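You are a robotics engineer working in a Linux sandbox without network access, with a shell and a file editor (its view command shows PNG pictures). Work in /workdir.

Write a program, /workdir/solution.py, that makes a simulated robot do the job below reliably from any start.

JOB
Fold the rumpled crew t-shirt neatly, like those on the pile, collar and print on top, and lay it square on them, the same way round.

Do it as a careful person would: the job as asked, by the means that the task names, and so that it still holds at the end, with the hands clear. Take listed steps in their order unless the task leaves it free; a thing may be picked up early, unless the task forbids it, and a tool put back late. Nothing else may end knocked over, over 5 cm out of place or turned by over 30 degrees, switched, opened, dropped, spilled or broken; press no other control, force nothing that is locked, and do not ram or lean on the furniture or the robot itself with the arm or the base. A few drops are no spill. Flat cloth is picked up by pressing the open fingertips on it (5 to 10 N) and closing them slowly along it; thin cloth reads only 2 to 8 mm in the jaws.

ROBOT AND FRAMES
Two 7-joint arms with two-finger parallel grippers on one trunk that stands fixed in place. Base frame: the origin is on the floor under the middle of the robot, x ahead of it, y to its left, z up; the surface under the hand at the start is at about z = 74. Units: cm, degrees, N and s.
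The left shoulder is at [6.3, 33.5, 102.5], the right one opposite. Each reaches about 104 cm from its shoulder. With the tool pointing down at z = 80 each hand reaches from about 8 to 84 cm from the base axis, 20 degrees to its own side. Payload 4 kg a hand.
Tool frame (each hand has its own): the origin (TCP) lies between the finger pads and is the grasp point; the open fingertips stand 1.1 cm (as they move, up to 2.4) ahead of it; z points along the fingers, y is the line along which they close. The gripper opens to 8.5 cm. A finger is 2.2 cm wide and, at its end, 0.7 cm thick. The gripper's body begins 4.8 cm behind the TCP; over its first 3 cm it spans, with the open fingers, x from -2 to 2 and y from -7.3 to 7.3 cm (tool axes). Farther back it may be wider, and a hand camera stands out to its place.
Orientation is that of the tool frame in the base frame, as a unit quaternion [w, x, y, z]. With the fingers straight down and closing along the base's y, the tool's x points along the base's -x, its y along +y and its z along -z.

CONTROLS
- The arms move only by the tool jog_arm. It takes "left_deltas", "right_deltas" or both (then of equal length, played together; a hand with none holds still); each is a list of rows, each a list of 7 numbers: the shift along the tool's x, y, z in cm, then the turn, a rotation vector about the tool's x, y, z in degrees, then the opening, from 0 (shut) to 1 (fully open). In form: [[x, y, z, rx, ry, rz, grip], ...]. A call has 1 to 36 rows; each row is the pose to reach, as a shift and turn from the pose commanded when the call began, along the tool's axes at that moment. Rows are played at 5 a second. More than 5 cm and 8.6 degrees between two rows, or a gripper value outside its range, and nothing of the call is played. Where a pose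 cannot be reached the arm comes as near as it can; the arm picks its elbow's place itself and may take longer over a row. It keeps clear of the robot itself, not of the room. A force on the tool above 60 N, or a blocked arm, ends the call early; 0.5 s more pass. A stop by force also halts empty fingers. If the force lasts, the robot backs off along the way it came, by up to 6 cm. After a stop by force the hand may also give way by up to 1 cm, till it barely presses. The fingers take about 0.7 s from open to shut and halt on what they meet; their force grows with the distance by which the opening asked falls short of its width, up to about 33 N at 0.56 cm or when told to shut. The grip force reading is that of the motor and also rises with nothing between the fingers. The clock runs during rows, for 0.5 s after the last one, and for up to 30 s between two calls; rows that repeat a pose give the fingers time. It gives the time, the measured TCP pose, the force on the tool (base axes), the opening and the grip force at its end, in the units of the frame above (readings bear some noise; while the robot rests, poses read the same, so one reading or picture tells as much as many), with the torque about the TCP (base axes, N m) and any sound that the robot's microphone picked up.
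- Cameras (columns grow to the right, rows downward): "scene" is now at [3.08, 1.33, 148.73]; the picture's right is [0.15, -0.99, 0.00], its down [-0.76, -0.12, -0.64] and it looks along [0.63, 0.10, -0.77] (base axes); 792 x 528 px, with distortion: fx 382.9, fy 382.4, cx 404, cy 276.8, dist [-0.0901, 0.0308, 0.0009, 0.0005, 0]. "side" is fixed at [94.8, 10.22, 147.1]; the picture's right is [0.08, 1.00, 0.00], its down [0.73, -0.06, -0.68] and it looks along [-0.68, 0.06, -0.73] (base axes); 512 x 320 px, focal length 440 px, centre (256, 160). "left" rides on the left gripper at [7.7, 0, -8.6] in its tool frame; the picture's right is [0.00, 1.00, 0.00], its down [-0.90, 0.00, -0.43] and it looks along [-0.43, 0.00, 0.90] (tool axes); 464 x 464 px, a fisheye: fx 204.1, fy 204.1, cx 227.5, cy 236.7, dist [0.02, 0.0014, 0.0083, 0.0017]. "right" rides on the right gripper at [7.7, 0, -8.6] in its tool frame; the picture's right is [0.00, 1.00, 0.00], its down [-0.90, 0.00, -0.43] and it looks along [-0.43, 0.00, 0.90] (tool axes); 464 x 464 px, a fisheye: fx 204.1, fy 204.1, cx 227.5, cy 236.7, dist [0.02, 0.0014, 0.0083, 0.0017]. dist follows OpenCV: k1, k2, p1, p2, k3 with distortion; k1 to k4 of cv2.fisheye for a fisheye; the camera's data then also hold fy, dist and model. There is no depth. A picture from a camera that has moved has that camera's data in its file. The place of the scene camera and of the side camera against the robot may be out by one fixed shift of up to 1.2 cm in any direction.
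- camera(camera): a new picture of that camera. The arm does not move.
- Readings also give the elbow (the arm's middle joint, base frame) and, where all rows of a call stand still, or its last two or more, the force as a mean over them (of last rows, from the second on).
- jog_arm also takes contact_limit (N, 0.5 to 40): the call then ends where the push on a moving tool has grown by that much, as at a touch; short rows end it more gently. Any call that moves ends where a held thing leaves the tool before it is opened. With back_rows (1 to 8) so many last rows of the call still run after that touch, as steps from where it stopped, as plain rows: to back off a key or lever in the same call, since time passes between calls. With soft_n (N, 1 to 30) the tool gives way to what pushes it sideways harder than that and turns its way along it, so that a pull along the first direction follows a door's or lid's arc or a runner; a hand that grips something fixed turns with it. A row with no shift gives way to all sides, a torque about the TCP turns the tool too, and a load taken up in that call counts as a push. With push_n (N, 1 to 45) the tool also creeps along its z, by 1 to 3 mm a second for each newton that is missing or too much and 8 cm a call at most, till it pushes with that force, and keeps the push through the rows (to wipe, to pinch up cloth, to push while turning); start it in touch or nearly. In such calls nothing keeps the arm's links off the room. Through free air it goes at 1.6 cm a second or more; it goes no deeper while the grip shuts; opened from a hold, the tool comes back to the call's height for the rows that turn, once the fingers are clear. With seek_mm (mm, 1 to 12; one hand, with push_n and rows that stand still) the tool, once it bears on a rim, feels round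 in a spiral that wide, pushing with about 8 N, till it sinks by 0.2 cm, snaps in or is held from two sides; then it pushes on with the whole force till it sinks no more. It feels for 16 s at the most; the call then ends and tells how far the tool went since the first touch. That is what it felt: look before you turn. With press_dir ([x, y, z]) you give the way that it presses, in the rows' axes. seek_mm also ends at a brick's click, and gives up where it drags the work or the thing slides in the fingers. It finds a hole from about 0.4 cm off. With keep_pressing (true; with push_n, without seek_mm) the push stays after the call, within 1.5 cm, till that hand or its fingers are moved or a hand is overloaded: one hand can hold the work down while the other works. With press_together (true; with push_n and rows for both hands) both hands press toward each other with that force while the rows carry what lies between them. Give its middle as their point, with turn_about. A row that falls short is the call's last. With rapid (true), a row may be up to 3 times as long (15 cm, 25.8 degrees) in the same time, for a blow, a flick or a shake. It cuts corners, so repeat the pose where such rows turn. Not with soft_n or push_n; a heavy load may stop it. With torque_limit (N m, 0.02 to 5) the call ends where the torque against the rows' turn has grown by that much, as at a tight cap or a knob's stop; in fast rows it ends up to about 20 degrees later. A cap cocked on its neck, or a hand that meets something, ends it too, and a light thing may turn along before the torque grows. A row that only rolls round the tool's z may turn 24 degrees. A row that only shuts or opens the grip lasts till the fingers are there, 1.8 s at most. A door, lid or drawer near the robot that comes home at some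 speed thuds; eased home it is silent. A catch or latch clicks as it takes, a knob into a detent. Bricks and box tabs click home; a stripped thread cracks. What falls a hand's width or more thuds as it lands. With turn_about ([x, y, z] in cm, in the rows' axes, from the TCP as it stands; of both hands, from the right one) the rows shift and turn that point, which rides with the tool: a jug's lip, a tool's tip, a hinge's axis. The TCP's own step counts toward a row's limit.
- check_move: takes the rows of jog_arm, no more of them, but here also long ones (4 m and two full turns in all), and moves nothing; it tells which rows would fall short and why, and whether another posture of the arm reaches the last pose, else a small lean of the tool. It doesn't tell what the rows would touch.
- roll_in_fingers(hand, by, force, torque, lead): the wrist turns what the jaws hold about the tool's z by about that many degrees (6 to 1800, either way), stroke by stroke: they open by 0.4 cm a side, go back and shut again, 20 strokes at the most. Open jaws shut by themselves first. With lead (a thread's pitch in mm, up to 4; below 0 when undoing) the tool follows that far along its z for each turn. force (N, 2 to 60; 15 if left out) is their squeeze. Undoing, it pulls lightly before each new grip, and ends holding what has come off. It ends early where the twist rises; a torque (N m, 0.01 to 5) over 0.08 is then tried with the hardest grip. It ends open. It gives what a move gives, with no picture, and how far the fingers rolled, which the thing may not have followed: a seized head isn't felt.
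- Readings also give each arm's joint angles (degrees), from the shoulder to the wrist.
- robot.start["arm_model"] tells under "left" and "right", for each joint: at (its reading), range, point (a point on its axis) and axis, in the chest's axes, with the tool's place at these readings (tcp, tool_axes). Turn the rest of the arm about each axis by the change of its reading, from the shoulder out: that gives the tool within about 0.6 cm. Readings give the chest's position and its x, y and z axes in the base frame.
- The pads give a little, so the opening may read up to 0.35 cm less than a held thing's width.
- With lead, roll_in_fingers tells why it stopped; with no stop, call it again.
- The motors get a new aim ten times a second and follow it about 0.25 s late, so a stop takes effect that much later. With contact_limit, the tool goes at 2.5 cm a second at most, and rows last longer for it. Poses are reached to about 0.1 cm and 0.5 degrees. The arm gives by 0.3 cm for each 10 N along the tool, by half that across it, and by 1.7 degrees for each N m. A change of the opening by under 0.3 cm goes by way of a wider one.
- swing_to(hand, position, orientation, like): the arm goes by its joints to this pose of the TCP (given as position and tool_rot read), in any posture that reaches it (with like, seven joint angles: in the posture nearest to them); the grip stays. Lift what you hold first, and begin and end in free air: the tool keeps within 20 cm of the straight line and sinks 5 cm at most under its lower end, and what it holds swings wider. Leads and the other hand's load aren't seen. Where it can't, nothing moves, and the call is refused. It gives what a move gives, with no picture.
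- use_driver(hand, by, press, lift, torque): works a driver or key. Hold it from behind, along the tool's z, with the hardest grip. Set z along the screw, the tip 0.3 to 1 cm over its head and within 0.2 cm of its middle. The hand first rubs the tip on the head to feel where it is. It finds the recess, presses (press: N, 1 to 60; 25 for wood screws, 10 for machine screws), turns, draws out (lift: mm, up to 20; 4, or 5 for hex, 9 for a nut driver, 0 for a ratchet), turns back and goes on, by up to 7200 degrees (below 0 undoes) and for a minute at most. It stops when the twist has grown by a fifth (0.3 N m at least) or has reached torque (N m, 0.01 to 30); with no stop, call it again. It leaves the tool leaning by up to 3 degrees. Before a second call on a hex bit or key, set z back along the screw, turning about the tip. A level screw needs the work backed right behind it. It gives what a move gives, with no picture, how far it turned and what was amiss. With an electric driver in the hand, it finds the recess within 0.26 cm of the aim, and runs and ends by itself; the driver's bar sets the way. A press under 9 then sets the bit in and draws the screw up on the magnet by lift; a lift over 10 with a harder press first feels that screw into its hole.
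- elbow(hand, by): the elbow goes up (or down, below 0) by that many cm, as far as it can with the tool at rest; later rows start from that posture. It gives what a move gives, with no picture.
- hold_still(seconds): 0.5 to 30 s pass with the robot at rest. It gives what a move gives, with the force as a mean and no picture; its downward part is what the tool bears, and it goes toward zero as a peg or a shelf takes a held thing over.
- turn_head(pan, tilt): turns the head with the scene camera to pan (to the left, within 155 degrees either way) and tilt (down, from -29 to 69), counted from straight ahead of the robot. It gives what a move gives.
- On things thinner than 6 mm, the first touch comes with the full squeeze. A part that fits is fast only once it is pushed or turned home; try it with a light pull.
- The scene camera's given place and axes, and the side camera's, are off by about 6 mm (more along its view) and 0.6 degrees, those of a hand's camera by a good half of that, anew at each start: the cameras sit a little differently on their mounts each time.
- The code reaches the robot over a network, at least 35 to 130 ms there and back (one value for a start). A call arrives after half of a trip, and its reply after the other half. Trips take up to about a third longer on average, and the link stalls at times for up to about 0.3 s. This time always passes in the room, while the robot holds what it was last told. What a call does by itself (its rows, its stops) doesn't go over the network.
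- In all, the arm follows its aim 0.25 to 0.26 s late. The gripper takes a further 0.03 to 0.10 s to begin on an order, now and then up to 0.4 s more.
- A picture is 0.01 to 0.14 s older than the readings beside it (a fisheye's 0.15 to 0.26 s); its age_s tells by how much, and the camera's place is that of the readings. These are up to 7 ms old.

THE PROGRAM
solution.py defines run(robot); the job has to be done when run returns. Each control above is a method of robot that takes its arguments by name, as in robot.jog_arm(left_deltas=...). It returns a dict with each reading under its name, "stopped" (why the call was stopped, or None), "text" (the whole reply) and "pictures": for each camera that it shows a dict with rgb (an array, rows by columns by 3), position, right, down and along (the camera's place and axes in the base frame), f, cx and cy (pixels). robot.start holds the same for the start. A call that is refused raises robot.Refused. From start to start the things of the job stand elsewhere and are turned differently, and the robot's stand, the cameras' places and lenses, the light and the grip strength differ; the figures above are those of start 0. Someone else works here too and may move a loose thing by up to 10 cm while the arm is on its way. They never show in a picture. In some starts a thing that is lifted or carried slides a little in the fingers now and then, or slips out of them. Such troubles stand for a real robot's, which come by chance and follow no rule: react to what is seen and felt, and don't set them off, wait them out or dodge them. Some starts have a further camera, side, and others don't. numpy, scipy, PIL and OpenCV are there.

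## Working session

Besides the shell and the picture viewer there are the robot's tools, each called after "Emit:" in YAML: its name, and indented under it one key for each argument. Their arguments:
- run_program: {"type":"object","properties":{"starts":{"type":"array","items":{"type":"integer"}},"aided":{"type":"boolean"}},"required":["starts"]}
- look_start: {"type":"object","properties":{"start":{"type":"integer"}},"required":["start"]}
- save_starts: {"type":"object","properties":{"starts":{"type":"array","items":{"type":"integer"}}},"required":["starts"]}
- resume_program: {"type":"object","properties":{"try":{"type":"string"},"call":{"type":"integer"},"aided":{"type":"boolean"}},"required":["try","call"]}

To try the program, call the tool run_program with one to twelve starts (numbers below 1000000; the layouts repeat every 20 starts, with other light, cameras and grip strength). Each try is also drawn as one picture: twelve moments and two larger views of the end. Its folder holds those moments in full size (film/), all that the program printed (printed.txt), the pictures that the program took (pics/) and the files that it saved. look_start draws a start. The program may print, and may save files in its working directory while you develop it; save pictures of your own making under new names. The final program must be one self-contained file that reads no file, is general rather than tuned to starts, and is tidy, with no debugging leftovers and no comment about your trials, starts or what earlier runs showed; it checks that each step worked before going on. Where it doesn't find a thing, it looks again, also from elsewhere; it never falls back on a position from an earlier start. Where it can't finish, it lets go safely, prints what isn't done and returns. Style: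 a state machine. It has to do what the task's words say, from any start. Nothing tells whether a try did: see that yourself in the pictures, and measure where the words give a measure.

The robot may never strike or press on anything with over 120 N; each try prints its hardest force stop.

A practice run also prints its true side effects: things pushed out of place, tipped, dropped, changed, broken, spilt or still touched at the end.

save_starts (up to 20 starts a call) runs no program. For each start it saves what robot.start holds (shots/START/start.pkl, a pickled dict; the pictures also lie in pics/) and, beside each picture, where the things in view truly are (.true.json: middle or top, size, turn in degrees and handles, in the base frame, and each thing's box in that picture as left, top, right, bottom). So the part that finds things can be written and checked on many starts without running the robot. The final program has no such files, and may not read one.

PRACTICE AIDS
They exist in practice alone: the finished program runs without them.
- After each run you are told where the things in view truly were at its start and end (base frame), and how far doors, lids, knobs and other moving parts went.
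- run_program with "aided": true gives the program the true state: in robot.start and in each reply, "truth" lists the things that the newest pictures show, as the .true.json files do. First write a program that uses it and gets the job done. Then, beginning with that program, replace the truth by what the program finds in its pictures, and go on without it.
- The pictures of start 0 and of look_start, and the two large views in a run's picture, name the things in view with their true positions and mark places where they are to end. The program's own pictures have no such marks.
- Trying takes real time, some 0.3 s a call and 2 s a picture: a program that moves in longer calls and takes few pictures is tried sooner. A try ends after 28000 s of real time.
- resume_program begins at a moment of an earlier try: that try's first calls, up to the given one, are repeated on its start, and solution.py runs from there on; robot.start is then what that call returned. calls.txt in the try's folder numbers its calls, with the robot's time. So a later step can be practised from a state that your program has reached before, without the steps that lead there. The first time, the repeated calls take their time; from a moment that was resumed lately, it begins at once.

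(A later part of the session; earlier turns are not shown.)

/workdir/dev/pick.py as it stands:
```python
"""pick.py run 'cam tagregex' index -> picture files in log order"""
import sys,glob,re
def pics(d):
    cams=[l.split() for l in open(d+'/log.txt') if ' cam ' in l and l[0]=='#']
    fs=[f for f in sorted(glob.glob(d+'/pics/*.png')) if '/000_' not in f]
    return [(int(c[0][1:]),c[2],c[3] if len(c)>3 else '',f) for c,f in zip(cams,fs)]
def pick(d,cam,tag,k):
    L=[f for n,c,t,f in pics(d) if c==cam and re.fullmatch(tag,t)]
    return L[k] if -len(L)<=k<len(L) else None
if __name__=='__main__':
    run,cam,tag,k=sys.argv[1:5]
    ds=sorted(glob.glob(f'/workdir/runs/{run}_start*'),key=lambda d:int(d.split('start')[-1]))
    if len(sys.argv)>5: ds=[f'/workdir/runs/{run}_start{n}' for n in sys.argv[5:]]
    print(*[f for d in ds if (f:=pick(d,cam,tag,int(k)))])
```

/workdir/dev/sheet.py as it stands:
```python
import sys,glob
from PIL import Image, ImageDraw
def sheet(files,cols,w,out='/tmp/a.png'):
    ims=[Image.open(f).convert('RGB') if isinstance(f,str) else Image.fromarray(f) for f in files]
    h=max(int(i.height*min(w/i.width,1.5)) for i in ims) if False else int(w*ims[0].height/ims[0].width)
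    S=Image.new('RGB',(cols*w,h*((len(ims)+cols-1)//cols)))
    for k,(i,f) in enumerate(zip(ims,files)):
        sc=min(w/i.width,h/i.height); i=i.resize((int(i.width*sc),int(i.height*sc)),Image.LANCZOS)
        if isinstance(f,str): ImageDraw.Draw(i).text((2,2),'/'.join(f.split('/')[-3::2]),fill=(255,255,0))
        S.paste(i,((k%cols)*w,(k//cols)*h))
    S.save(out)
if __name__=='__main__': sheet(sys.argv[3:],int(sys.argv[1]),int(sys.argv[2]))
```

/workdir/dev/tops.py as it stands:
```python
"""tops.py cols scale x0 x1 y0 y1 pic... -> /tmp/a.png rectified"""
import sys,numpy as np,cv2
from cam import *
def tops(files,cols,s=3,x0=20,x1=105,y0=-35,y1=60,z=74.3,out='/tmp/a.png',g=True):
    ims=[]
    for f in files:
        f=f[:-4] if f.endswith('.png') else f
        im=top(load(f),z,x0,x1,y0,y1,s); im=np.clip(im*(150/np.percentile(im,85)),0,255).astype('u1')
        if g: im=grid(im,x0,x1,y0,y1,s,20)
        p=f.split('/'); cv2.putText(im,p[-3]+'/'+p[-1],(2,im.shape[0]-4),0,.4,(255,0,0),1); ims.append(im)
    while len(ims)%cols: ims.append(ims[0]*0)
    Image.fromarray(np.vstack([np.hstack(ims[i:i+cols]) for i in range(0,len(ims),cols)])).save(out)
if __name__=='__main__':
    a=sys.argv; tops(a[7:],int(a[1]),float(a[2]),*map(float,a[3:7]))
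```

Emit:
run_program:
  starts: [0,1,2,3,4,5,6,7,8,9,10,11]
  aided: true

```text
start 0: the program ran to its end; ended at 141 s after 80 calls; force stops 0; side effects: none; picture: runs/007_start0/film.png
truly, at the start (base frame, cm): blue crew t-shirt middle [57.7, 14.7, 78.4], its own corners (two of the hem, then the upper outer ends) [[48.3, 13.9, 74.4], [58.7, 16.6, 74.2], [49.6, 2.2, 75.2], [50.8, 20.7, 74.1]], the middle of its top edge [68.6, 11.6, 74.5], 12% lying open; folded crew t-shirt middle [54.3, -33.7, 77.7], turned -79.0 degrees; folded crew t-shirt middle [54.5, -32.5, 75.7], turned -82.0 degrees; shirt board middle [54.1, -33.5, 74.4], turned -81.0 degrees
truly, at the end (base frame, cm): blue crew t-shirt middle [49.9, -33.6, 80.6], its own corners (two of the hem, then the upper outer ends) [[66.0, -24.3, 78.9], [50.7, -25.6, 78.9], [51.6, -27.5, 78.8], [57.8, -35.9, 80.0]], the middle of its top edge [66.2, -33.2, 79.2], 24% lying open; folded crew t-shirt middle [54.3, -33.7, 77.7], turned -79.0 degrees; folded crew t-shirt middle [54.5, -32.5, 75.7], turned -82.0 degrees

start 1: the program ran to its end; ended at 144 s after 79 calls; force stops 0; side effects: none; picture: runs/007_start1/film.png
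truly, at the start (base frame, cm): blue crew t-shirt middle [59.3, 10.2, 78.4], its own corners (two of the hem, then the upper outer ends) [[68.7, 11.0, 74.4], [58.3, 8.4, 74.2], [67.4, 22.8, 75.2], [66.2, 4.3, 74.1]], the middle of its top edge [48.4, 13.4, 74.5], 12% lying open; folded crew t-shirt middle [56.0, -34.1, 77.7], turned -94.0 degrees; folded crew t-shirt middle [56.5, -34.2, 75.7], turned -96.0 degrees; shirt board middle [55.9, -33.8, 74.4], turned -95.0 degrees
truly, at the end (base frame, cm): blue crew t-shirt middle [47.9, -33.0, 80.3], its own corners (two of the hem, then the upper outer ends) [[34.0, -42.0, 74.9], [42.1, -25.8, 78.8], [58.8, -27.6, 78.8], [56.5, -38.0, 79.8]], the middle of its top edge [68.3, -34.2, 78.9], 27% lying open; folded crew t-shirt middle [56.0, -34.1, 77.7], turned -94.0 degrees; folded crew t-shirt middle [56.5, -34.2, 75.7], turned -96.0 degrees

start 2: the program ran to its end; ended at 133 s after 77 calls; force stops 0; side effects: none; picture: runs/007_start2/film.png
truly, at the start (base frame, cm): blue crew t-shirt middle [59.3, 10.2, 78.4], its own corners (two of the hem, then the upper outer ends) [[68.7, 11.0, 74.4], [58.3, 8.4, 74.2], [67.4, 22.8, 75.2], [66.2, 4.3, 74.1]], the middle of its top edge [48.4, 13.4, 74.5], 12% lying open; folded crew t-shirt middle [53.5, -36.6, 77.7], turned -90.0 degrees; folded crew t-shirt middle [54.1, -36.4, 75.7], turned -93.0 degrees; shirt board middle [53.4, -36.4, 74.4], turned -92.0 degrees
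truly, at the end (base frame, cm): blue crew t-shirt middle [51.6, -36.4, 80.2], its own corners (two of the hem, then the upper outer ends) [[68.5, -33.9, 78.9], [69.3, -46.7, 78.9], [49.6, -35.6, 78.8], [57.3, -42.4, 79.5]], the middle of its top edge [65.0, -34.2, 80.6], 27% lying open; folded crew t-shirt middle [53.5, -36.6, 77.7], turned -90.0 degrees; folded crew t-shirt middle [54.1, -36.4, 75.7], turned -93.0 degrees

start 3: the program ran to its end; ended at 72 s after 38 calls; force stops 0; side effects: crew tee is still touched; picture: runs/007_start3/film.png
truly, at the start (base frame, cm): blue crew t-shirt middle [57.7, 14.8, 78.4], its own corners (two of the hem, then the upper outer ends) [[48.3, 13.9, 74.4], [58.7, 16.6, 74.2], [49.6, 2.2, 75.2], [50.8, 20.7, 74.1]], the middle of its top edge [68.6, 11.6, 74.5], 12% lying open; folded crew t-shirt middle [56.4, -33.1, 77.7], turned -96.0 degrees; folded crew t-shirt middle [56.9, -33.3, 75.7], turned -99.0 degrees; shirt board middle [56.3, -32.9, 74.4], turned -98.0 degrees
truly, at the end (base frame, cm): blue crew t-shirt middle [77.6, 13.1, 74.7], its own corners (two of the hem, then the upper outer ends) [[90.4, -29.5, 74.6], [66.8, 2.2, 74.2], [87.8, 44.5, 76.5], [46.4, 1.8, 74.1]], the middle of its top edge [65.2, 34.8, 74.2], 59% lying open

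start 4: the program ran to its end; ended at 133 s after 76 calls; force stops 0; side effects: none; picture: runs/007_start4/film.png
truly, at the start (base frame, cm): blue crew t-shirt middle [59.3, 10.2, 78.4], its own corners (two of the hem, then the upper outer ends) [[68.7, 11.1, 74.4], [58.3, 8.4, 74.2], [67.4, 22.8, 75.2], [66.2, 4.3, 74.1]], the middle of its top edge [48.4, 13.4, 74.5], 12% lying open; folded crew t-shirt middle [55.9, -33.7, 77.7], turned -100.0 degrees; folded crew t-shirt middle [56.3, -33.4, 75.7], turned -103.0 degrees; shirt board middle [55.8, -33.5, 74.4], turned -102.0 degrees
truly, at the end (base frame, cm): blue crew t-shirt middle [55.4, -32.3, 80.7], its own corners (two of the hem, then the upper outer ends) [[73.5, -35.2, 79.0], [68.8, -50.1, 80.2], [50.7, -29.0, 78.8], [60.8, -35.3, 80.4]], the middle of its top edge [66.0, -35.9, 80.5], 25% lying open; folded crew t-shirt middle [55.9, -33.7, 77.7], turned -100.0 degrees; folded crew t-shirt middle [56.3, -33.4, 75.7], turned -103.0 degrees

start 5: the program ran to its end; ended at 76 s after 38 calls; force stops 0; side effects: crew tee is still touched; picture: runs/007_start5/film.png
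truly, at the start (base frame, cm): blue crew t-shirt middle [57.7, 14.7, 78.4], its own corners (two of the hem, then the upper outer ends) [[48.3, 13.9, 74.4], [58.7, 16.6, 74.2], [49.6, 2.2, 75.2], [50.8, 20.7, 74.1]], the middle of its top edge [68.6, 11.6, 74.5], 12% lying open
truly, at the end (base frame, cm): blue crew t-shirt middle [77.8, 11.4, 74.7], its own corners (two of the hem, then the upper outer ends) [[87.9, -30.7, 74.2], [66.5, 1.9, 74.1], [88.8, 41.1, 78.1], [45.2, 3.1, 74.1]], the middle of its top edge [67.6, 32.6, 74.2], 58% lying open

start 6: the program ran to its end; ended at 135 s after 77 calls; force stops 0; side effects: none; picture: runs/007_start6/film.png
truly, at the start (base frame, cm): blue crew t-shirt middle [59.3, 10.2, 78.4], its own corners (two of the hem, then the upper outer ends) [[68.7, 11.0, 74.4], [58.3, 8.4, 74.2], [67.4, 22.8, 75.2], [66.2, 4.3, 74.1]], the middle of its top edge [48.4, 13.4, 74.5], 12% lying open; folded crew t-shirt middle [55.5, -32.3, 77.7], turned -87.0 degrees; folded crew t-shirt middle [55.9, -31.6, 75.7], turned -90.0 degrees; shirt board middle [55.4, -32.0, 74.4], turned -89.0 degrees
truly, at the end (base frame, cm): blue crew t-shirt middle [54.1, -30.7, 80.1], its own corners (two of the hem, then the upper outer ends) [[70.6, -31.2, 78.9], [71.8, -46.2, 80.1], [51.4, -27.8, 78.8], [60.0, -34.7, 79.7]], the middle of its top edge [67.2, -30.2, 80.7], 28% lying open; folded crew t-shirt middle [55.5, -32.3, 77.7], turned -87.0 degrees; folded crew t-shirt middle [55.9, -31.6, 75.7], turned -90.0 degrees

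start 7: the program ran to its end; ended at 145 s after 80 calls; force stops 0; side effects: none; picture: runs/007_start7/film.png
truly, at the start (base frame, cm): blue crew t-shirt middle [57.7, 14.7, 78.4], its own corners (two of the hem, then the upper outer ends) [[48.3, 13.9, 74.4], [58.7, 16.6, 74.2], [49.6, 2.2, 75.2], [50.8, 20.7, 74.1]], the middle of its top edge [68.6, 11.6, 74.5], 12% lying open; folded crew t-shirt middle [54.4, -31.7, 77.7], turned -94.0 degrees; folded crew t-shirt middle [54.9, -31.9, 75.7], turned -97.0 degrees
truly, at the end (base frame, cm): blue crew t-shirt middle [50.9, -30.9, 80.5], its own corners (two of the hem, then the upper outer ends) [[72.9, -20.4, 77.4], [64.9, -36.9, 78.9], [44.6, -31.2, 78.8], [53.9, -34.2, 81.2]], the middle of its top edge [62.0, -32.4, 79.8], 26% lying open; folded crew t-shirt middle [54.4, -31.7, 77.7], turned -94.0 degrees; folded crew t-shirt middle [54.9, -31.9, 75.7], turned -97.0 degrees

start 8: the program ran to its end; ended at 104 s after 51 calls; force stops 0; side effects: none; picture: runs/007_start8/film.png
truly, at the start (base frame, cm): blue crew t-shirt middle [57.7, 14.8, 78.4], its own corners (two of the hem, then the upper outer ends) [[48.3, 13.9, 74.4], [58.7, 16.6, 74.2], [49.6, 2.2, 75.2], [50.8, 20.7, 74.1]], the middle of its top edge [68.6, 11.6, 74.5], 12% lying open
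truly, at the end (base frame, cm): blue crew t-shirt middle [66.3, -1.9, 76.5], its own corners (two of the hem, then the upper outer ends) [[63.3, -11.1, 74.2], [56.5, 0.0, 74.2], [50.0, -12.6, 75.4], [73.7, -3.6, 76.4]], the middle of its top edge [75.2, 4.1, 76.6], 21% lying open; folded crew t-shirt middle [54.9, -37.9, 77.7], turned -85.0 degrees; folded crew t-shirt middle [55.2, -37.0, 75.7], turned -87.0 degrees
crash

start 9: the program ran to its end; ended at 136 s after 77 calls; force stops 0; side effects: none; picture: runs/007_start9/film.png
truly, at the start (base frame, cm): blue crew t-shirt middle [59.3, 10.2, 78.4], its own corners (two of the hem, then the upper outer ends) [[68.7, 11.0, 74.4], [58.3, 8.4, 74.2], [67.4, 22.8, 75.2], [66.2, 4.3, 74.1]], the middle of its top edge [48.4, 13.4, 74.5], 12% lying open; folded crew t-shirt middle [53.7, -34.4, 77.7], turned -92.0 degrees; folded crew t-shirt middle [54.2, -34.3, 75.7], turned -94.0 degrees
truly, at the end (base frame, cm): blue crew t-shirt middle [45.5, -34.6, 80.3], its own corners (two of the hem, then the upper outer ends) [[37.2, -38.2, 79.0], [32.5, -33.2, 75.3], [51.5, -25.5, 78.8], [58.1, -37.7, 79.4]], the middle of its top edge [62.7, -35.2, 79.0], 27% lying open; folded crew t-shirt middle [53.7, -34.4, 77.7], turned -92.0 degrees; folded crew t-shirt middle [54.2, -34.3, 75.7], turned -94.0 degrees

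start 10: the program ran to its end; ended at 136 s after 78 calls; force stops 0; side effects: none; picture: runs/007_start10/film.png
truly, at the start (base frame, cm): blue crew t-shirt middle [59.3, 10.2, 78.4], its own corners (two of the hem, then the upper outer ends) [[68.7, 11.0, 74.4], [58.3, 8.4, 74.2], [67.4, 22.8, 75.2], [66.2, 4.3, 74.1]], the middle of its top edge [48.4, 13.4, 74.5], 12% lying open; folded crew t-shirt middle [53.2, -38.9, 77.7], turned -95.0 degrees; folded crew t-shirt middle [53.7, -39.1, 75.7], turned -98.0 degrees
truly, at the end (base frame, cm): blue crew t-shirt middle [53.3, -37.8, 80.6], its own corners (two of the hem, then the upper outer ends) [[69.0, -35.8, 78.9], [62.5, -39.3, 79.0], [56.3, -35.1, 78.8], [54.3, -40.6, 81.4]], the middle of its top edge [65.9, -37.9, 81.0], 22% lying open; folded crew t-shirt middle [53.2, -38.9, 77.7], turned -95.0 degrees; folded crew t-shirt middle [53.7, -39.1, 75.7], turned -98.0 degrees

start 11: the program ran to its end; ended at 146 s after 82 calls; force stops 0; side effects: none; picture: runs/007_start11/film.png
truly, at the start (base frame, cm): blue crew t-shirt middle [57.7, 14.7, 78.4], its own corners (two of the hem, then the upper outer ends) [[48.3, 13.9, 74.4], [58.7, 16.6, 74.2], [49.6, 2.2, 75.2], [50.8, 20.7, 74.1]], the middle of its top edge [68.6, 11.6, 74.5], 12% lying open
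truly, at the end (base frame, cm): blue crew t-shirt middle [46.1, -38.7, 80.8], its own corners (two of the hem, then the upper outer ends) [[37.9, -43.3, 79.8], [47.2, -31.9, 79.9], [49.1, -33.2, 78.8], [56.5, -39.8, 78.9]], the middle of its top edge [64.7, -37.4, 78.9], 25% lying open; folded crew t-shirt middle [53.2, -38.1, 77.7], turned -87.0 degrees; folded crew t-shirt middle [53.6, -37.4, 75.7], turned -89.0 degrees
```

```bash
cd /workdir/dev; grep " cam " ../runs/007_start0/log.txt | tr '\n' ';'; echo; python3 tops.py 5 5 22 85 -65 -5 $(python3 pick.py 007 right snap 0); cp /tmp/a.png /tmp/b.png; python3 tops.py 4 4 20 100 -30 55 $(python3 pick.py 007 scene 'shape<J.*' 0)
```

```text
#4 cam right find_pile;#5 cam scene stage1;#6 cam left stage1;#7 cam right stage1;#9 cam left shape<pinch_tip<stage1;#15 cam scene shape<stage1;#17 cam right shape<pinch_tip<stage1;#28 cam scene snap<stage1;#32 cam scene shape;#34 cam left shape<shift<pinch_pair;#35 cam right shape<shift<pinch_pair;#43 cam scene snap<J;#45 cam scene snap<J;#46 cam side snap<J;#50 cam side snap<J;#51 cam left snap<J;#52 cam scene shape<J;#54 cam left shape<shift<pinch_pair<J;#55 cam right shape<shift<pinch_pair<J;#61 cam scene snap<J;#63 cam scene snap<J;#64 cam side snap<J;#68 cam scene snap<J;#69 cam side snap<J;#71 cam scene snap<J;#72 cam side snap<J;#74 cam scene snap<J;#75 cam side snap<J;#78 cam scene snap;#79 cam side snap;#80 cam right snap;
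```

View /tmp/b.png

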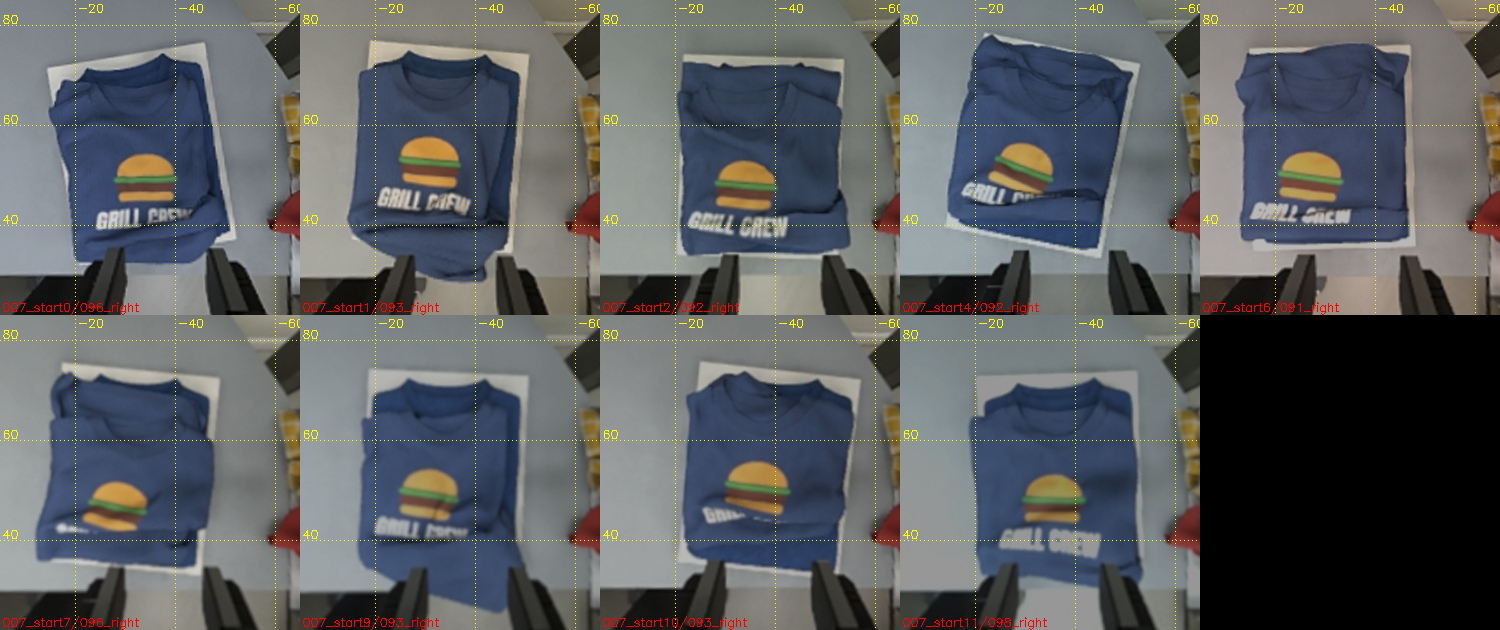

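View /tmp/a.png

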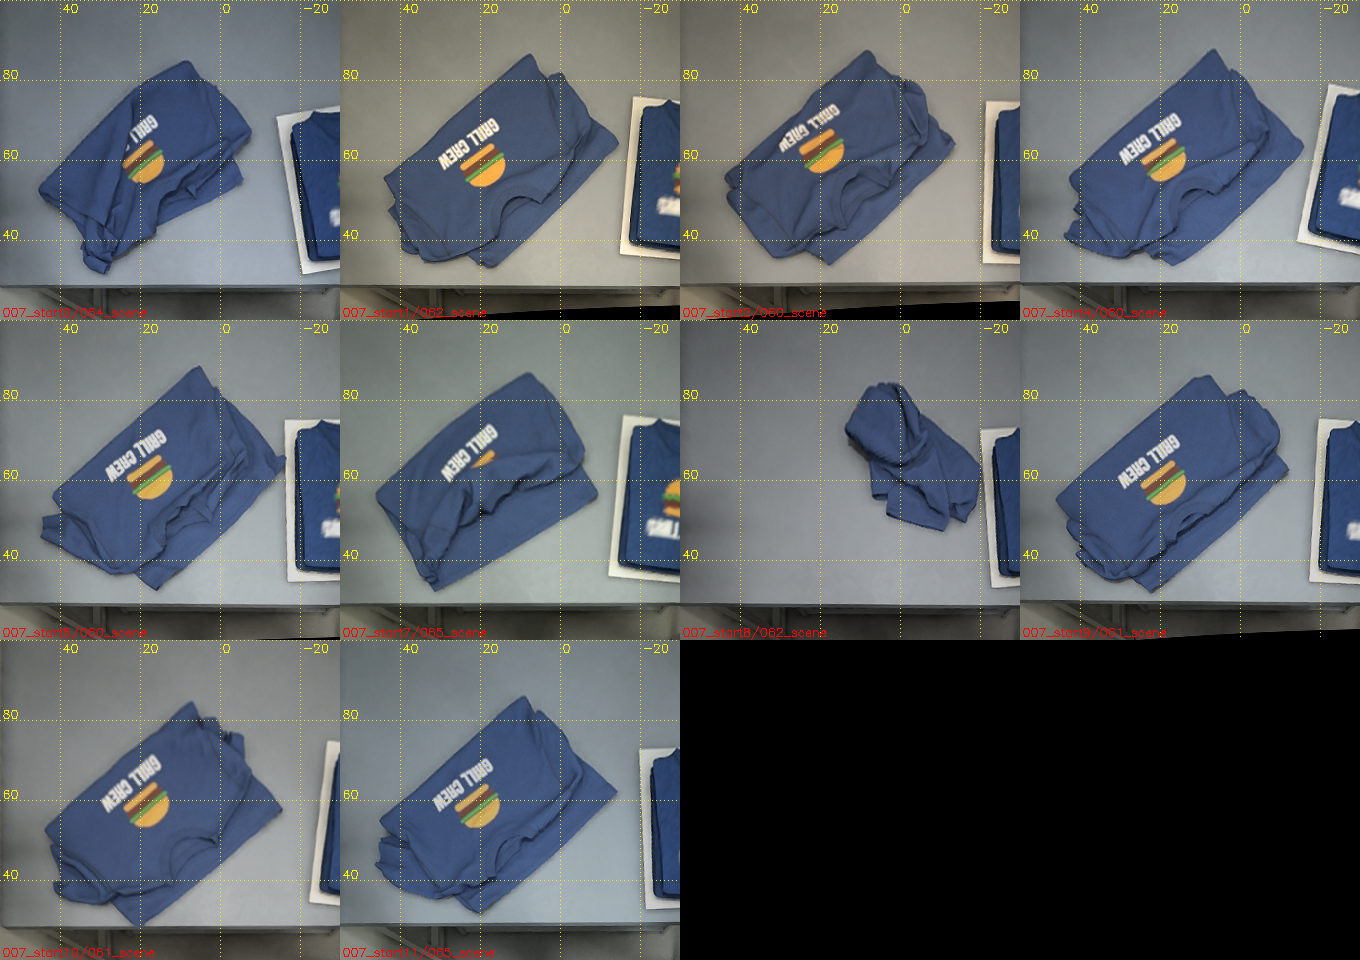

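```bash
cd /workdir/dev; for n in 0 1 2 3 4 5 6 7 8 9 10 11; do echo "== $n $(head -1 ../runs/007_start$n/log.txt)"; grep -v "^#\|own\|^{\|^pile\|^heap" ../runs/007_start$n/log.txt | tr '\n' ';' | cut -c1-900; echo; grep "STOP\|SHORT" ../runs/007_start$n/log.txt | cut -c1-60,220-420; done
```

```text
== 0 {'n': 0, 'm': 'J', 'U': 22, 'u': 13.5, 'va': 8, 'vb': 2.5, 'gap': 4.5, 'N': 9, 'tilt': -20}
tip [51.5, 0.75] [51.44, 0.28];tip [52.75, 13.0] [53.66, 12.62];span 77.28 3.75;collar [65.24, 31.99] -43.86 0.17 orange 9.5 area 2005.75;shift [-0.26, -1.32] rms 1.69 425;shift [0.41, -2.63] rms 1.85 317;pair True [([85.4, 40.3, 76.6], 200, [19.0, 7.0]), ([56.7, 8.1, 76.4], 72, [0.0, 0.0])];collar2 [73.62, 27.39] -136.57 0.68;nominal;extent 1.29 35.99 (np.float64(4.085281289989477), np.float64(35.48679702099737));shift [-0.75, -0.95] rms 0.16 216;shift [0.48, -0.19] rms 6.47 381;pair True [([77.0, 15.8, 76.6], 40, [11.0, 9.0]), ([58.6, 0.0, 76.6], 52, [12.0, 16.0])];

== 1 {'n': 1, 'm': 'J', 'U': 22, 'u': 13.5, 'va': 8, 'vb': 2.5, 'gap': 4.5, 'N': 9, 'tilt': -20}
tip [66.0, 24.75] [66.21, 24.88];tip [56.0, 5.0] [56.66, 3.78];span 76.5 4.0;collar [58.13, 31.76] -43.24 0.16 orange 56.0 area 2245.69;shift [0.56, -0.99] rms 1.54 394;shift [1.34, -2.13] rms 2.07 308;pair True [([79.2, 40.7, 76.6], 201, [9.0, 4.0]), ([50.8, 8.3, 76.4], 73, [0.0, 0.0])];collar2 [33.84, 25.11] -2.2 0.4;nominal;extent 0.52 34.23 (np.float64(-0.6783081317771125), np.float64(34.23866187061349));shift [1.27, -1.81] rms 0.14 227;shift [-3.62, 2.94] rms 7.32 250;pair True [([77.6, 13.8, 76.6], 40, [14.0, 12.0]), ([58.1, 0.2, 76.6], 52, [12.0, 16.0])];

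== 2 {'n': 2, 'm': 'J', 'U': 22, 'u': 13.5, 'va': 8, 'vb': 2.5, 'gap': 6, 'N': 9, 'tilt': -20}
tip [65.5, 24.25] [65.89, 24.43];tip [60.0, 4.25] [60.05, 3.5];span 73.06 2.75;collar [58.7, 31.77] -41.88 0.48 orange 58.5 area 2241.62;shift [-0.85, -0.99] rms 1.87 442;shift [-3.15, -7.64] rms 1.67 309;pair True [([78.2, 41.2, 76.5], 202, [7.0, 3.0]), ([50.5, 10.3, 76.4], 74, [0.0, 0.0])];collar2 [52.71, -5.31] 45.73 0.67;nominal;extent 1.23 35.38 (np.float64(-0.13458900779598873), np.float64(34.498427258740534));shift [-1.26, 0.3] rms 0.21 223;shift [-1.18, 0.93] rms 4.57 291;pair True [([76.0, 16.7, 76.6], 40, [8.0, 6.0]), ([57.0, 1.2, 76.6], 52, [12.0, 16.0])];

== 3 {'n': 3, 'm': 'J', 'U': 22, 'u': 13.5, 'va': 8, 'vb': 2.5, 'gap': 4.5, 'N': 9, 'tilt': 0}
tip [51.25, 0.5] [50.94, 0.24];tip [47.75, 9.5] [48.0, 9.53];span 76.46 2.5;collar [62.57, 34.9] -52.25 0.15 orange 50.5 area 2026.88;shift [-0.18, -0.45] rms 2.09 385;shift [-0.86, -4.5] rms 1.55 285;pair False [([84.1, 41.0, 76.6], 192, [18.0, 4.0]), ([50.7, 15.2, 76.4], 64, [0.0, 0.0])];

== 4 {'n': 4, 'm': 'J', 'U': 22, 'u': 13.5, 'va': 6.5, 'vb': 4, 'gap': 4.5, 'N': 9, 'tilt': -20}
tip [66.0, 24.0] [65.96, 24.39];tip [59.5, 6.25] [58.7, 6.14];span 69.5 2.5;collar [58.46, 30.34] -40.88 0.09 orange 48.69 area 2433.81;shift [-0.65, -0.59] rms 2.12 360;shift [-0.5, -1.91] rms 2.17 310;pair True [([78.0, 40.5, 76.5], 203, [7.0, 3.0]), ([50.2, 6.8, 76.4], 75, [0.0, 0.0])];collar2 [34.6, 24.63] -3.7 0.46;nominal;extent -1.27 33.94 (np.float64(-2.05632597622452), np.float64(33.98552234311752));shift [-1.23, 0.31] rms 0.2 231;shift [-0.68, 0.91] rms 7.32 338;pair True [([73.9, 14.9, 76.5], 40, [5.0, 4.0]), ([56.3, 0.2, 76.6], 52, [12.0, 16.0])];

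== 5 {'n': 5, 'm': 'J', 'U': 23, 'u': 13.5, 'va': 8, 'vb': 2.5, 'gap': 3, 'N': 9, 'tilt': -20}
tip [52.0, 1.0] [51.14, 0.5];tip [49.25, 9.75] [48.38, 9.03];span 76.22 2.95;collar [68.48, 34.49] -67.36 0.3 orange 51.31 area 1953.88;shift [-1.85, -0.5] rms 1.93 331;shift [-1.27, -1.97] rms 2.39 248;pair False [([90.2, 34.6, 76.6], 177, [28.0, -2.0]), ([49.8, 15.8, 76.4], 49, [0.0, 0.0])];

== 6 {'n': 6, 'm': 'J', 'U': 20, 'u': 13.5, 'va': 8, 'vb': 2.5, 'gap': 4.5, 'N': 9, 'tilt': -30}
tip [66.25, 24.0] [66.2, 24.39];tip [57.75, 6.75] [57.7, 7.25];span 69.17 3.3;collar [58.14, 29.18] -39.43 0.11 orange 51.06 area 2401.44;shift [4.34, 2.0] rms 2.07 270;shift [0.56, -0.81] rms 2.45 321;pair True [([76.1, 39.5, 76.5], 205, [4.0, 2.0]), ([52.0, 8.7, 76.4], 77, [0.0, 0.0])];collar2 [55.92, -11.11] 50.77 0.61;nominal;extent -1.43 34.04 (np.float64(-2.1245802535718257), np.float64(33.79401123233778));shift [-0.6, -0.18] rms 0.15 221;shift [-13.64, 16.98] rms 4.7 261;pair True [([75.7, 15.4, 76.6], 40, [8.0, 6.0]), ([58.1, 0.2, 76.6], 52, [12.0, 16.0])];

== 7 {'n': 7, 'm': 'J', 'U': 22, 'u': 13.5, 'va': 7, 'vb': 3.5, 'gap': 6, 'N': 9, 'tilt': -10}
tip [51.75, 2.0] [51.73, 0.26];tip [47.0, 14.5] [46.81, 12.74];span 74.19 2.65;collar [65.17, 35.4] -53.19 0.2 orange 36.0 area 2112.88;shift [-2.05, -3.36] rms 1.0 420;shift [-0.25, -3.19] rms 1.87 293;pair True [([86.9, 41.6, 76.6], 191, [22.0, 4.0]), ([52.7, 12.7, 76.4], 63, [0.0, 0.0])];collar2 [43.71, 40.1] -60.1 0.53;nominal;extent 0.07 36.57 (np.float64(2.2626128072663607), np.float64(37.27865129536237));shift [-1.05, -3.27] rms 0.17 203;shift [0.03, -1.37] rms 3.33 293;pair True [([76.3, 13.2, 76.6], 40, [11.0, 9.0]), ([57.4, -1.8, 76.6], 52, [12.0, 16.0])];

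== 8 {'n': 8, 'm': 'J', 'U': 22, 'u': 13.5, 'va': 8, 'vb': 2.5, 'gap': 3, 'N': 7, 'tilt': 0}
tip [52.25, 1.5] [51.22, 0.47];tip [48.25, 12.0] [49.1, 11.99];span 74.97 2.5;collar [63.4, 35.23] -53.76 0.15 orange 46.25 area 2026.94;shift [-0.6, -0.58] rms 1.92 419;shift [0.84, -1.29] rms 2.15 248;pair True [([84.6, 40.6, 76.6], 190, [18.0, 3.0]), ([51.8, 14.6, 76.4], 62, [0.0, 0.0])];collar2 [63.22, 9.71] -68.68 0.4;nominal;Traceback (most recent call last):;  File "solution.py", line 533, in run;    try: Exp(Logged(robot),V).work();         ~~~~~~~~~~~~~~~~~~~~~~~~~^^;  File "solution.py", line 482, in work;    (s.J if V['m']=='J' else s.L)(B);    ~~~~~~~~~~~~~~~~~~~~~~~~~~~~~^^^;  File "solution.py", line 493, in J;    u=-V['u']; v0,v1=s.extent(sh,F,u); log('extent',v0,v1,s.extent(sh,F,0));                                                          ~~~~~~~~^^^^^^^^;  File "solution.py", line 466, in extent;    P=F.local(GRID[sh.mask]); P=P[np.abs(P[:,0]-u)<1]; return P[:,1].min(),

#39 jog_a t=79.2 real=758 carry<lift | l [84.6, 40.8, 81.9] n row 4 (left hand): the held thing left the tool; the commanded pose is now the measured one 
== 9 {'n': 9, 'm': 'J', 'U': 23, 'u': 13.5, 'va': 8, 'vb': 2.5, 'gap': 4.5, 'N': 9, 'tilt': -20, 'slack': 0}
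tip [66.25, 23.75] [66.2, 23.64];tip [59.25, 5.5] [57.62, 5.49];span 69.5 2.55;collar [56.95, 32.41] -42.56 0.13 orange 48.94 area 2508.38;shift [-1.29, -1.58] rms 2.44 350;shift [-1.13, -3.15] rms 2.2 308;pair True [([77.2, 41.4, 76.5], 201, [6.0, 2.0]), ([47.1, 6.8, 76.4], 73, [0.0, 0.0])];collar2 [79.64, 20.25] -141.91 0.66;nominal;extent 1.74 35.67 (np.float64(1.2368029760203325), np.float64(35.74656240912442));shift [-2.48, 0.24] rms 2.81 223;shift [-0.85, 0.73] rms 8.89 365;pair True [([75.1, 16.9, 76.5], 40, [6.0, 5.0]), ([57.3, 1.0, 76.6], 52, [12.0, 16.0])];

== 10 {'n': 10, 'm': 'J', 'U': 21, 'u': 13.5, 'va': 9.5, 'vb': 5, 'gap': 4.5, 'N': 9, 'tilt': -20}
tip [65.5, 23.5] [66.31, 24.47];tip [57.5, 5.25] [58.08, 6.1];span 73.0 2.95;collar [56.55, 30.18] -43.58 0.13 orange 48.25 area 2358.38;shift [1.13, 1.25] rms 2.41 357;shift [-0.5, -3.7] rms 2.23 316;pair True [([77.3, 40.8, 76.5], 200, [6.0, 2.0]), ([48.1, 10.0, 76.4], 72, [0.0, 0.0])];collar2 [68.63, -9.2] 118.81 0.45;nominal;extent -3.26 32.28 (np.float64(-3.434343820671928), np.float64(32.47762180460659));shift [-0.11, 0.78] rms 0.22 251;shift [-0.65, 1.19] rms 5.94 343;pair True [([73.0, 13.6, 76.5], 40, [5.0, 4.0]), ([58.6, 2.4, 76.6], 52, [12.0, 16.0])];

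== 11 {'n': 11, 'm': 'J', 'U': 22, 'u': 12.5, 'va': 8, 'vb': 2.5, 'gap': 4.5, 'N': 9, 'tilt': -30}
tip [51.75, 1.5] [51.05, 0.83];tip [49.5, 14.5] [49.59, 13.23];span 81.03 3.4;collar [63.43, 36.74] -51.01 0.17 orange 40.44 area 2095.44;shift [-1.73, -2.29] rms 1.26 451;shift [0.25, -2.63] rms 2.04 294;pair True [([83.3, 41.4, 76.6], 193, [16.0, 4.0]), ([52.2, 14.2, 76.4], 65, [0.0, 0.0])];collar2 [72.58, -5.51] 130.16 0.5;nominal;extent -0.11 34.84 (np.float64(-0.6783081317771125), np.float64(34.52924146709865));shift [-0.29, -1.52] rms 0.25 231;shift [0.03, -1.58] rms 9.89 376;pair True [([75.9, 15.3, 76.6], 40, [9.0, 8.0]), ([57.5, -0.6, 76.6], 52, [12.0, 16.0])];

#30 jog_a t=59.1 real=624 stage1 | l [87.9, 45.4, 77.5] F[0.8 (right hand): the held thing left the tool; the commanded pose is now the measured one 
#79 elbow t=145.3 real=1356 tuck_elbow<park<J | l [47.8, 39.ORT clock: 145.3 left_position: [47.81, 39.84, 124.05] left_tool_rot: [-0.023, 0.99, -0.001, 0.141] left_ft_force: [-0.3, -0.4, -0.3] left_ft_torque: [-0.01, -0.02, 0.01] left_finger_gap: 3.5 left_grip
```

```bash
cd /workdir/dev; python3 tops.py 4 4 35 105 -40 55 $(python3 pick.py 007 scene 'shape' 0)
```

```text
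(no output)
```

View /tmp/a.png

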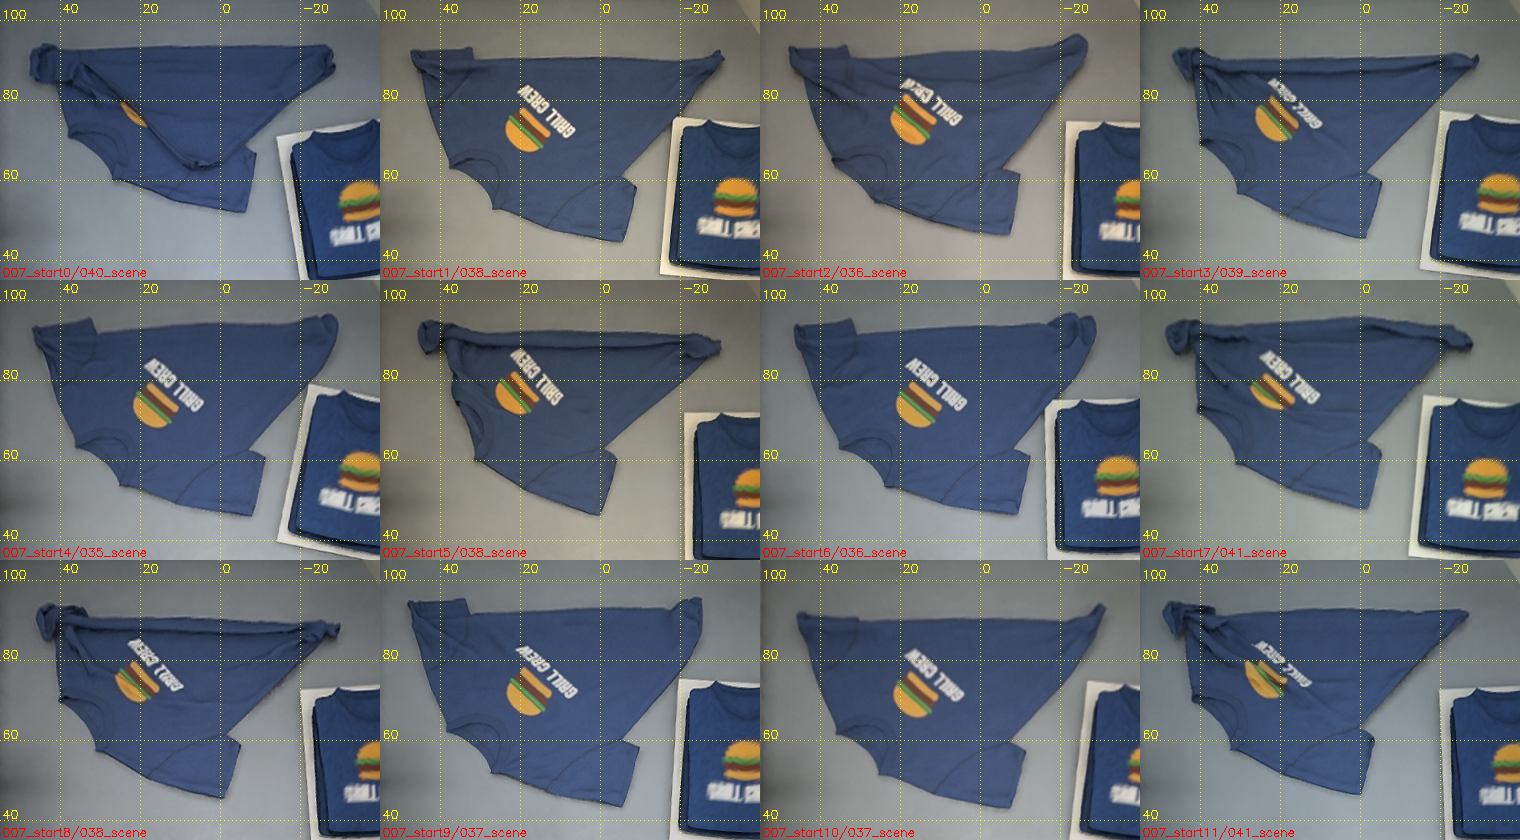

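```bash
cd /workdir/dev; S="1 2 4 6"; python3 sheet.py 4 440 $(for k in 0 1 2 3 4 5; do python3 pick.py 007 scene 'snap<J' $k $S; done); for n in 0 1 2 4 6 7 9 10 11; do echo $n $(grep -A12 "^pair" ../runs/007_start$n/log.txt | grep "^#.*jog" | sed 's/.*| l \[[^]]*\] F\[[^]]*\] gap \([0-9.]*\).*| r \[[^]]*\] F\[[^]]*\] gap \([0-9.]*\).*/\1,\2/' | tr '\n' ' '); done
```

```text
0 0.45,0.4 0.45,0.38 0.26,0.38 0.26,0.38 0.26,0.38 0.44,0.41 0.42,0.37 0.42,0.33 0.42,0.33
1 0.18,0.35 0.18,0.33 0.18,0.33 0.18,0.33 0.18,0.33 0.33,0.36 0.33,0.36 0.33,0.36 0.26,0.36
2 0.38,0.26 0.38,0.26 0.32,0.26 0.32,0.26 0.32,0.26 0.69,0.65 0.66,0.65 0.66,0.59 0.66,0.59
4 0.2,0.33 0.2,0.33 0.2,0.33 0.2,0.33 0.2,0.29 0.32,0.42 0.32,0.36 0.32,0.32 0.32,0.32
6 0.28,0.31 0.28,0.31 0.28,0.31 0.28,0.31 0.22,0.31 0.54,0.4 0.52,0.35 0.47,0.35 0.44,0.32
7 0.29,0.23 0.25,0.23 0.25,0.23 0.25,0.23 0.25,0.23 0.64,0.52 0.64,0.52 0.64,0.52 0.64,0.52
9 0.31,0.39 0.31,0.39 0.31,0.39 0.31,0.39 0.31,0.39 0.4,0.35 0.4,0.32 0.36,0.32 0.36,0.27
10 0.27,0.19 0.27,0.19 0.27,0.19 0.27,0.19 0.27,0.19 0.4,0.49 0.38,0.49 0.38,0.44 0.38,0.44
11 0.22,0.27 0.22,0.27 0.22,0.27 0.22,0.27 0.22,0.27 0.65,0.23 0.6,0.23 0.54,0.23 0.54,0.23
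```

View /tmp/a.png

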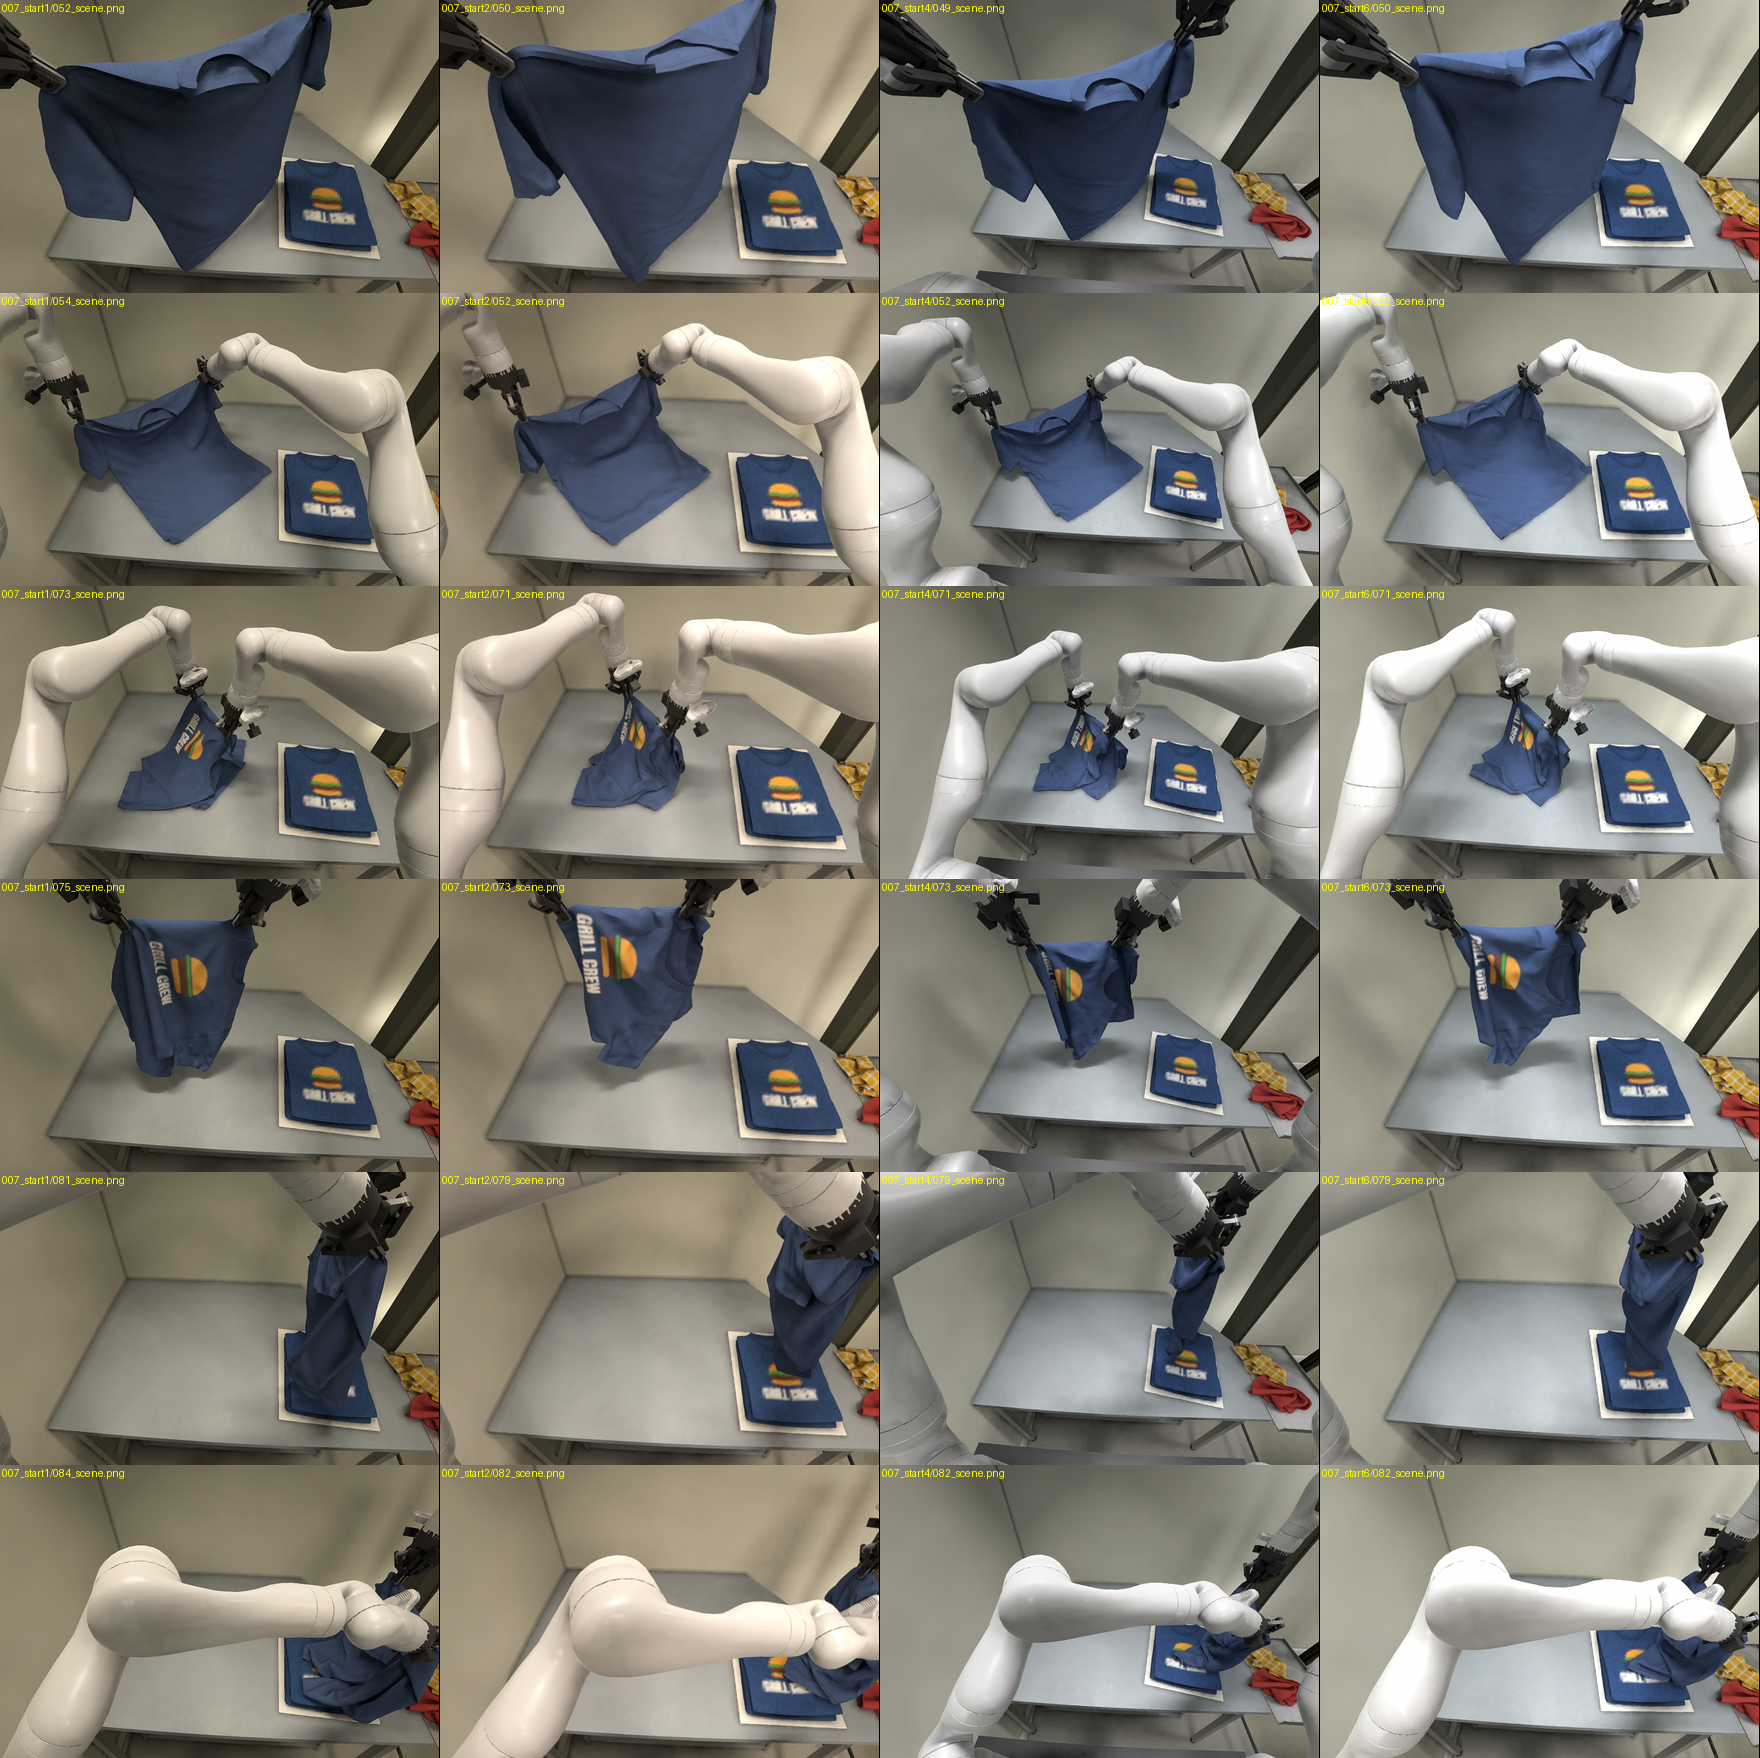

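```bash
cd /workdir/dev; python3 sheet.py 4 440 $(python3 pick.py 007 scene 'shape<stage1' 0 0 3 5 7 8 11 1 4) $(python3 pick.py 007 scene 'snap<stage1' 0 0 3 5 7 8 11 1 4) $(python3 pick.py 007 left 'shape<shift<pinch_pair' 0 0 3 5 7 8 11 1 4)
```

```text
(no output)
```

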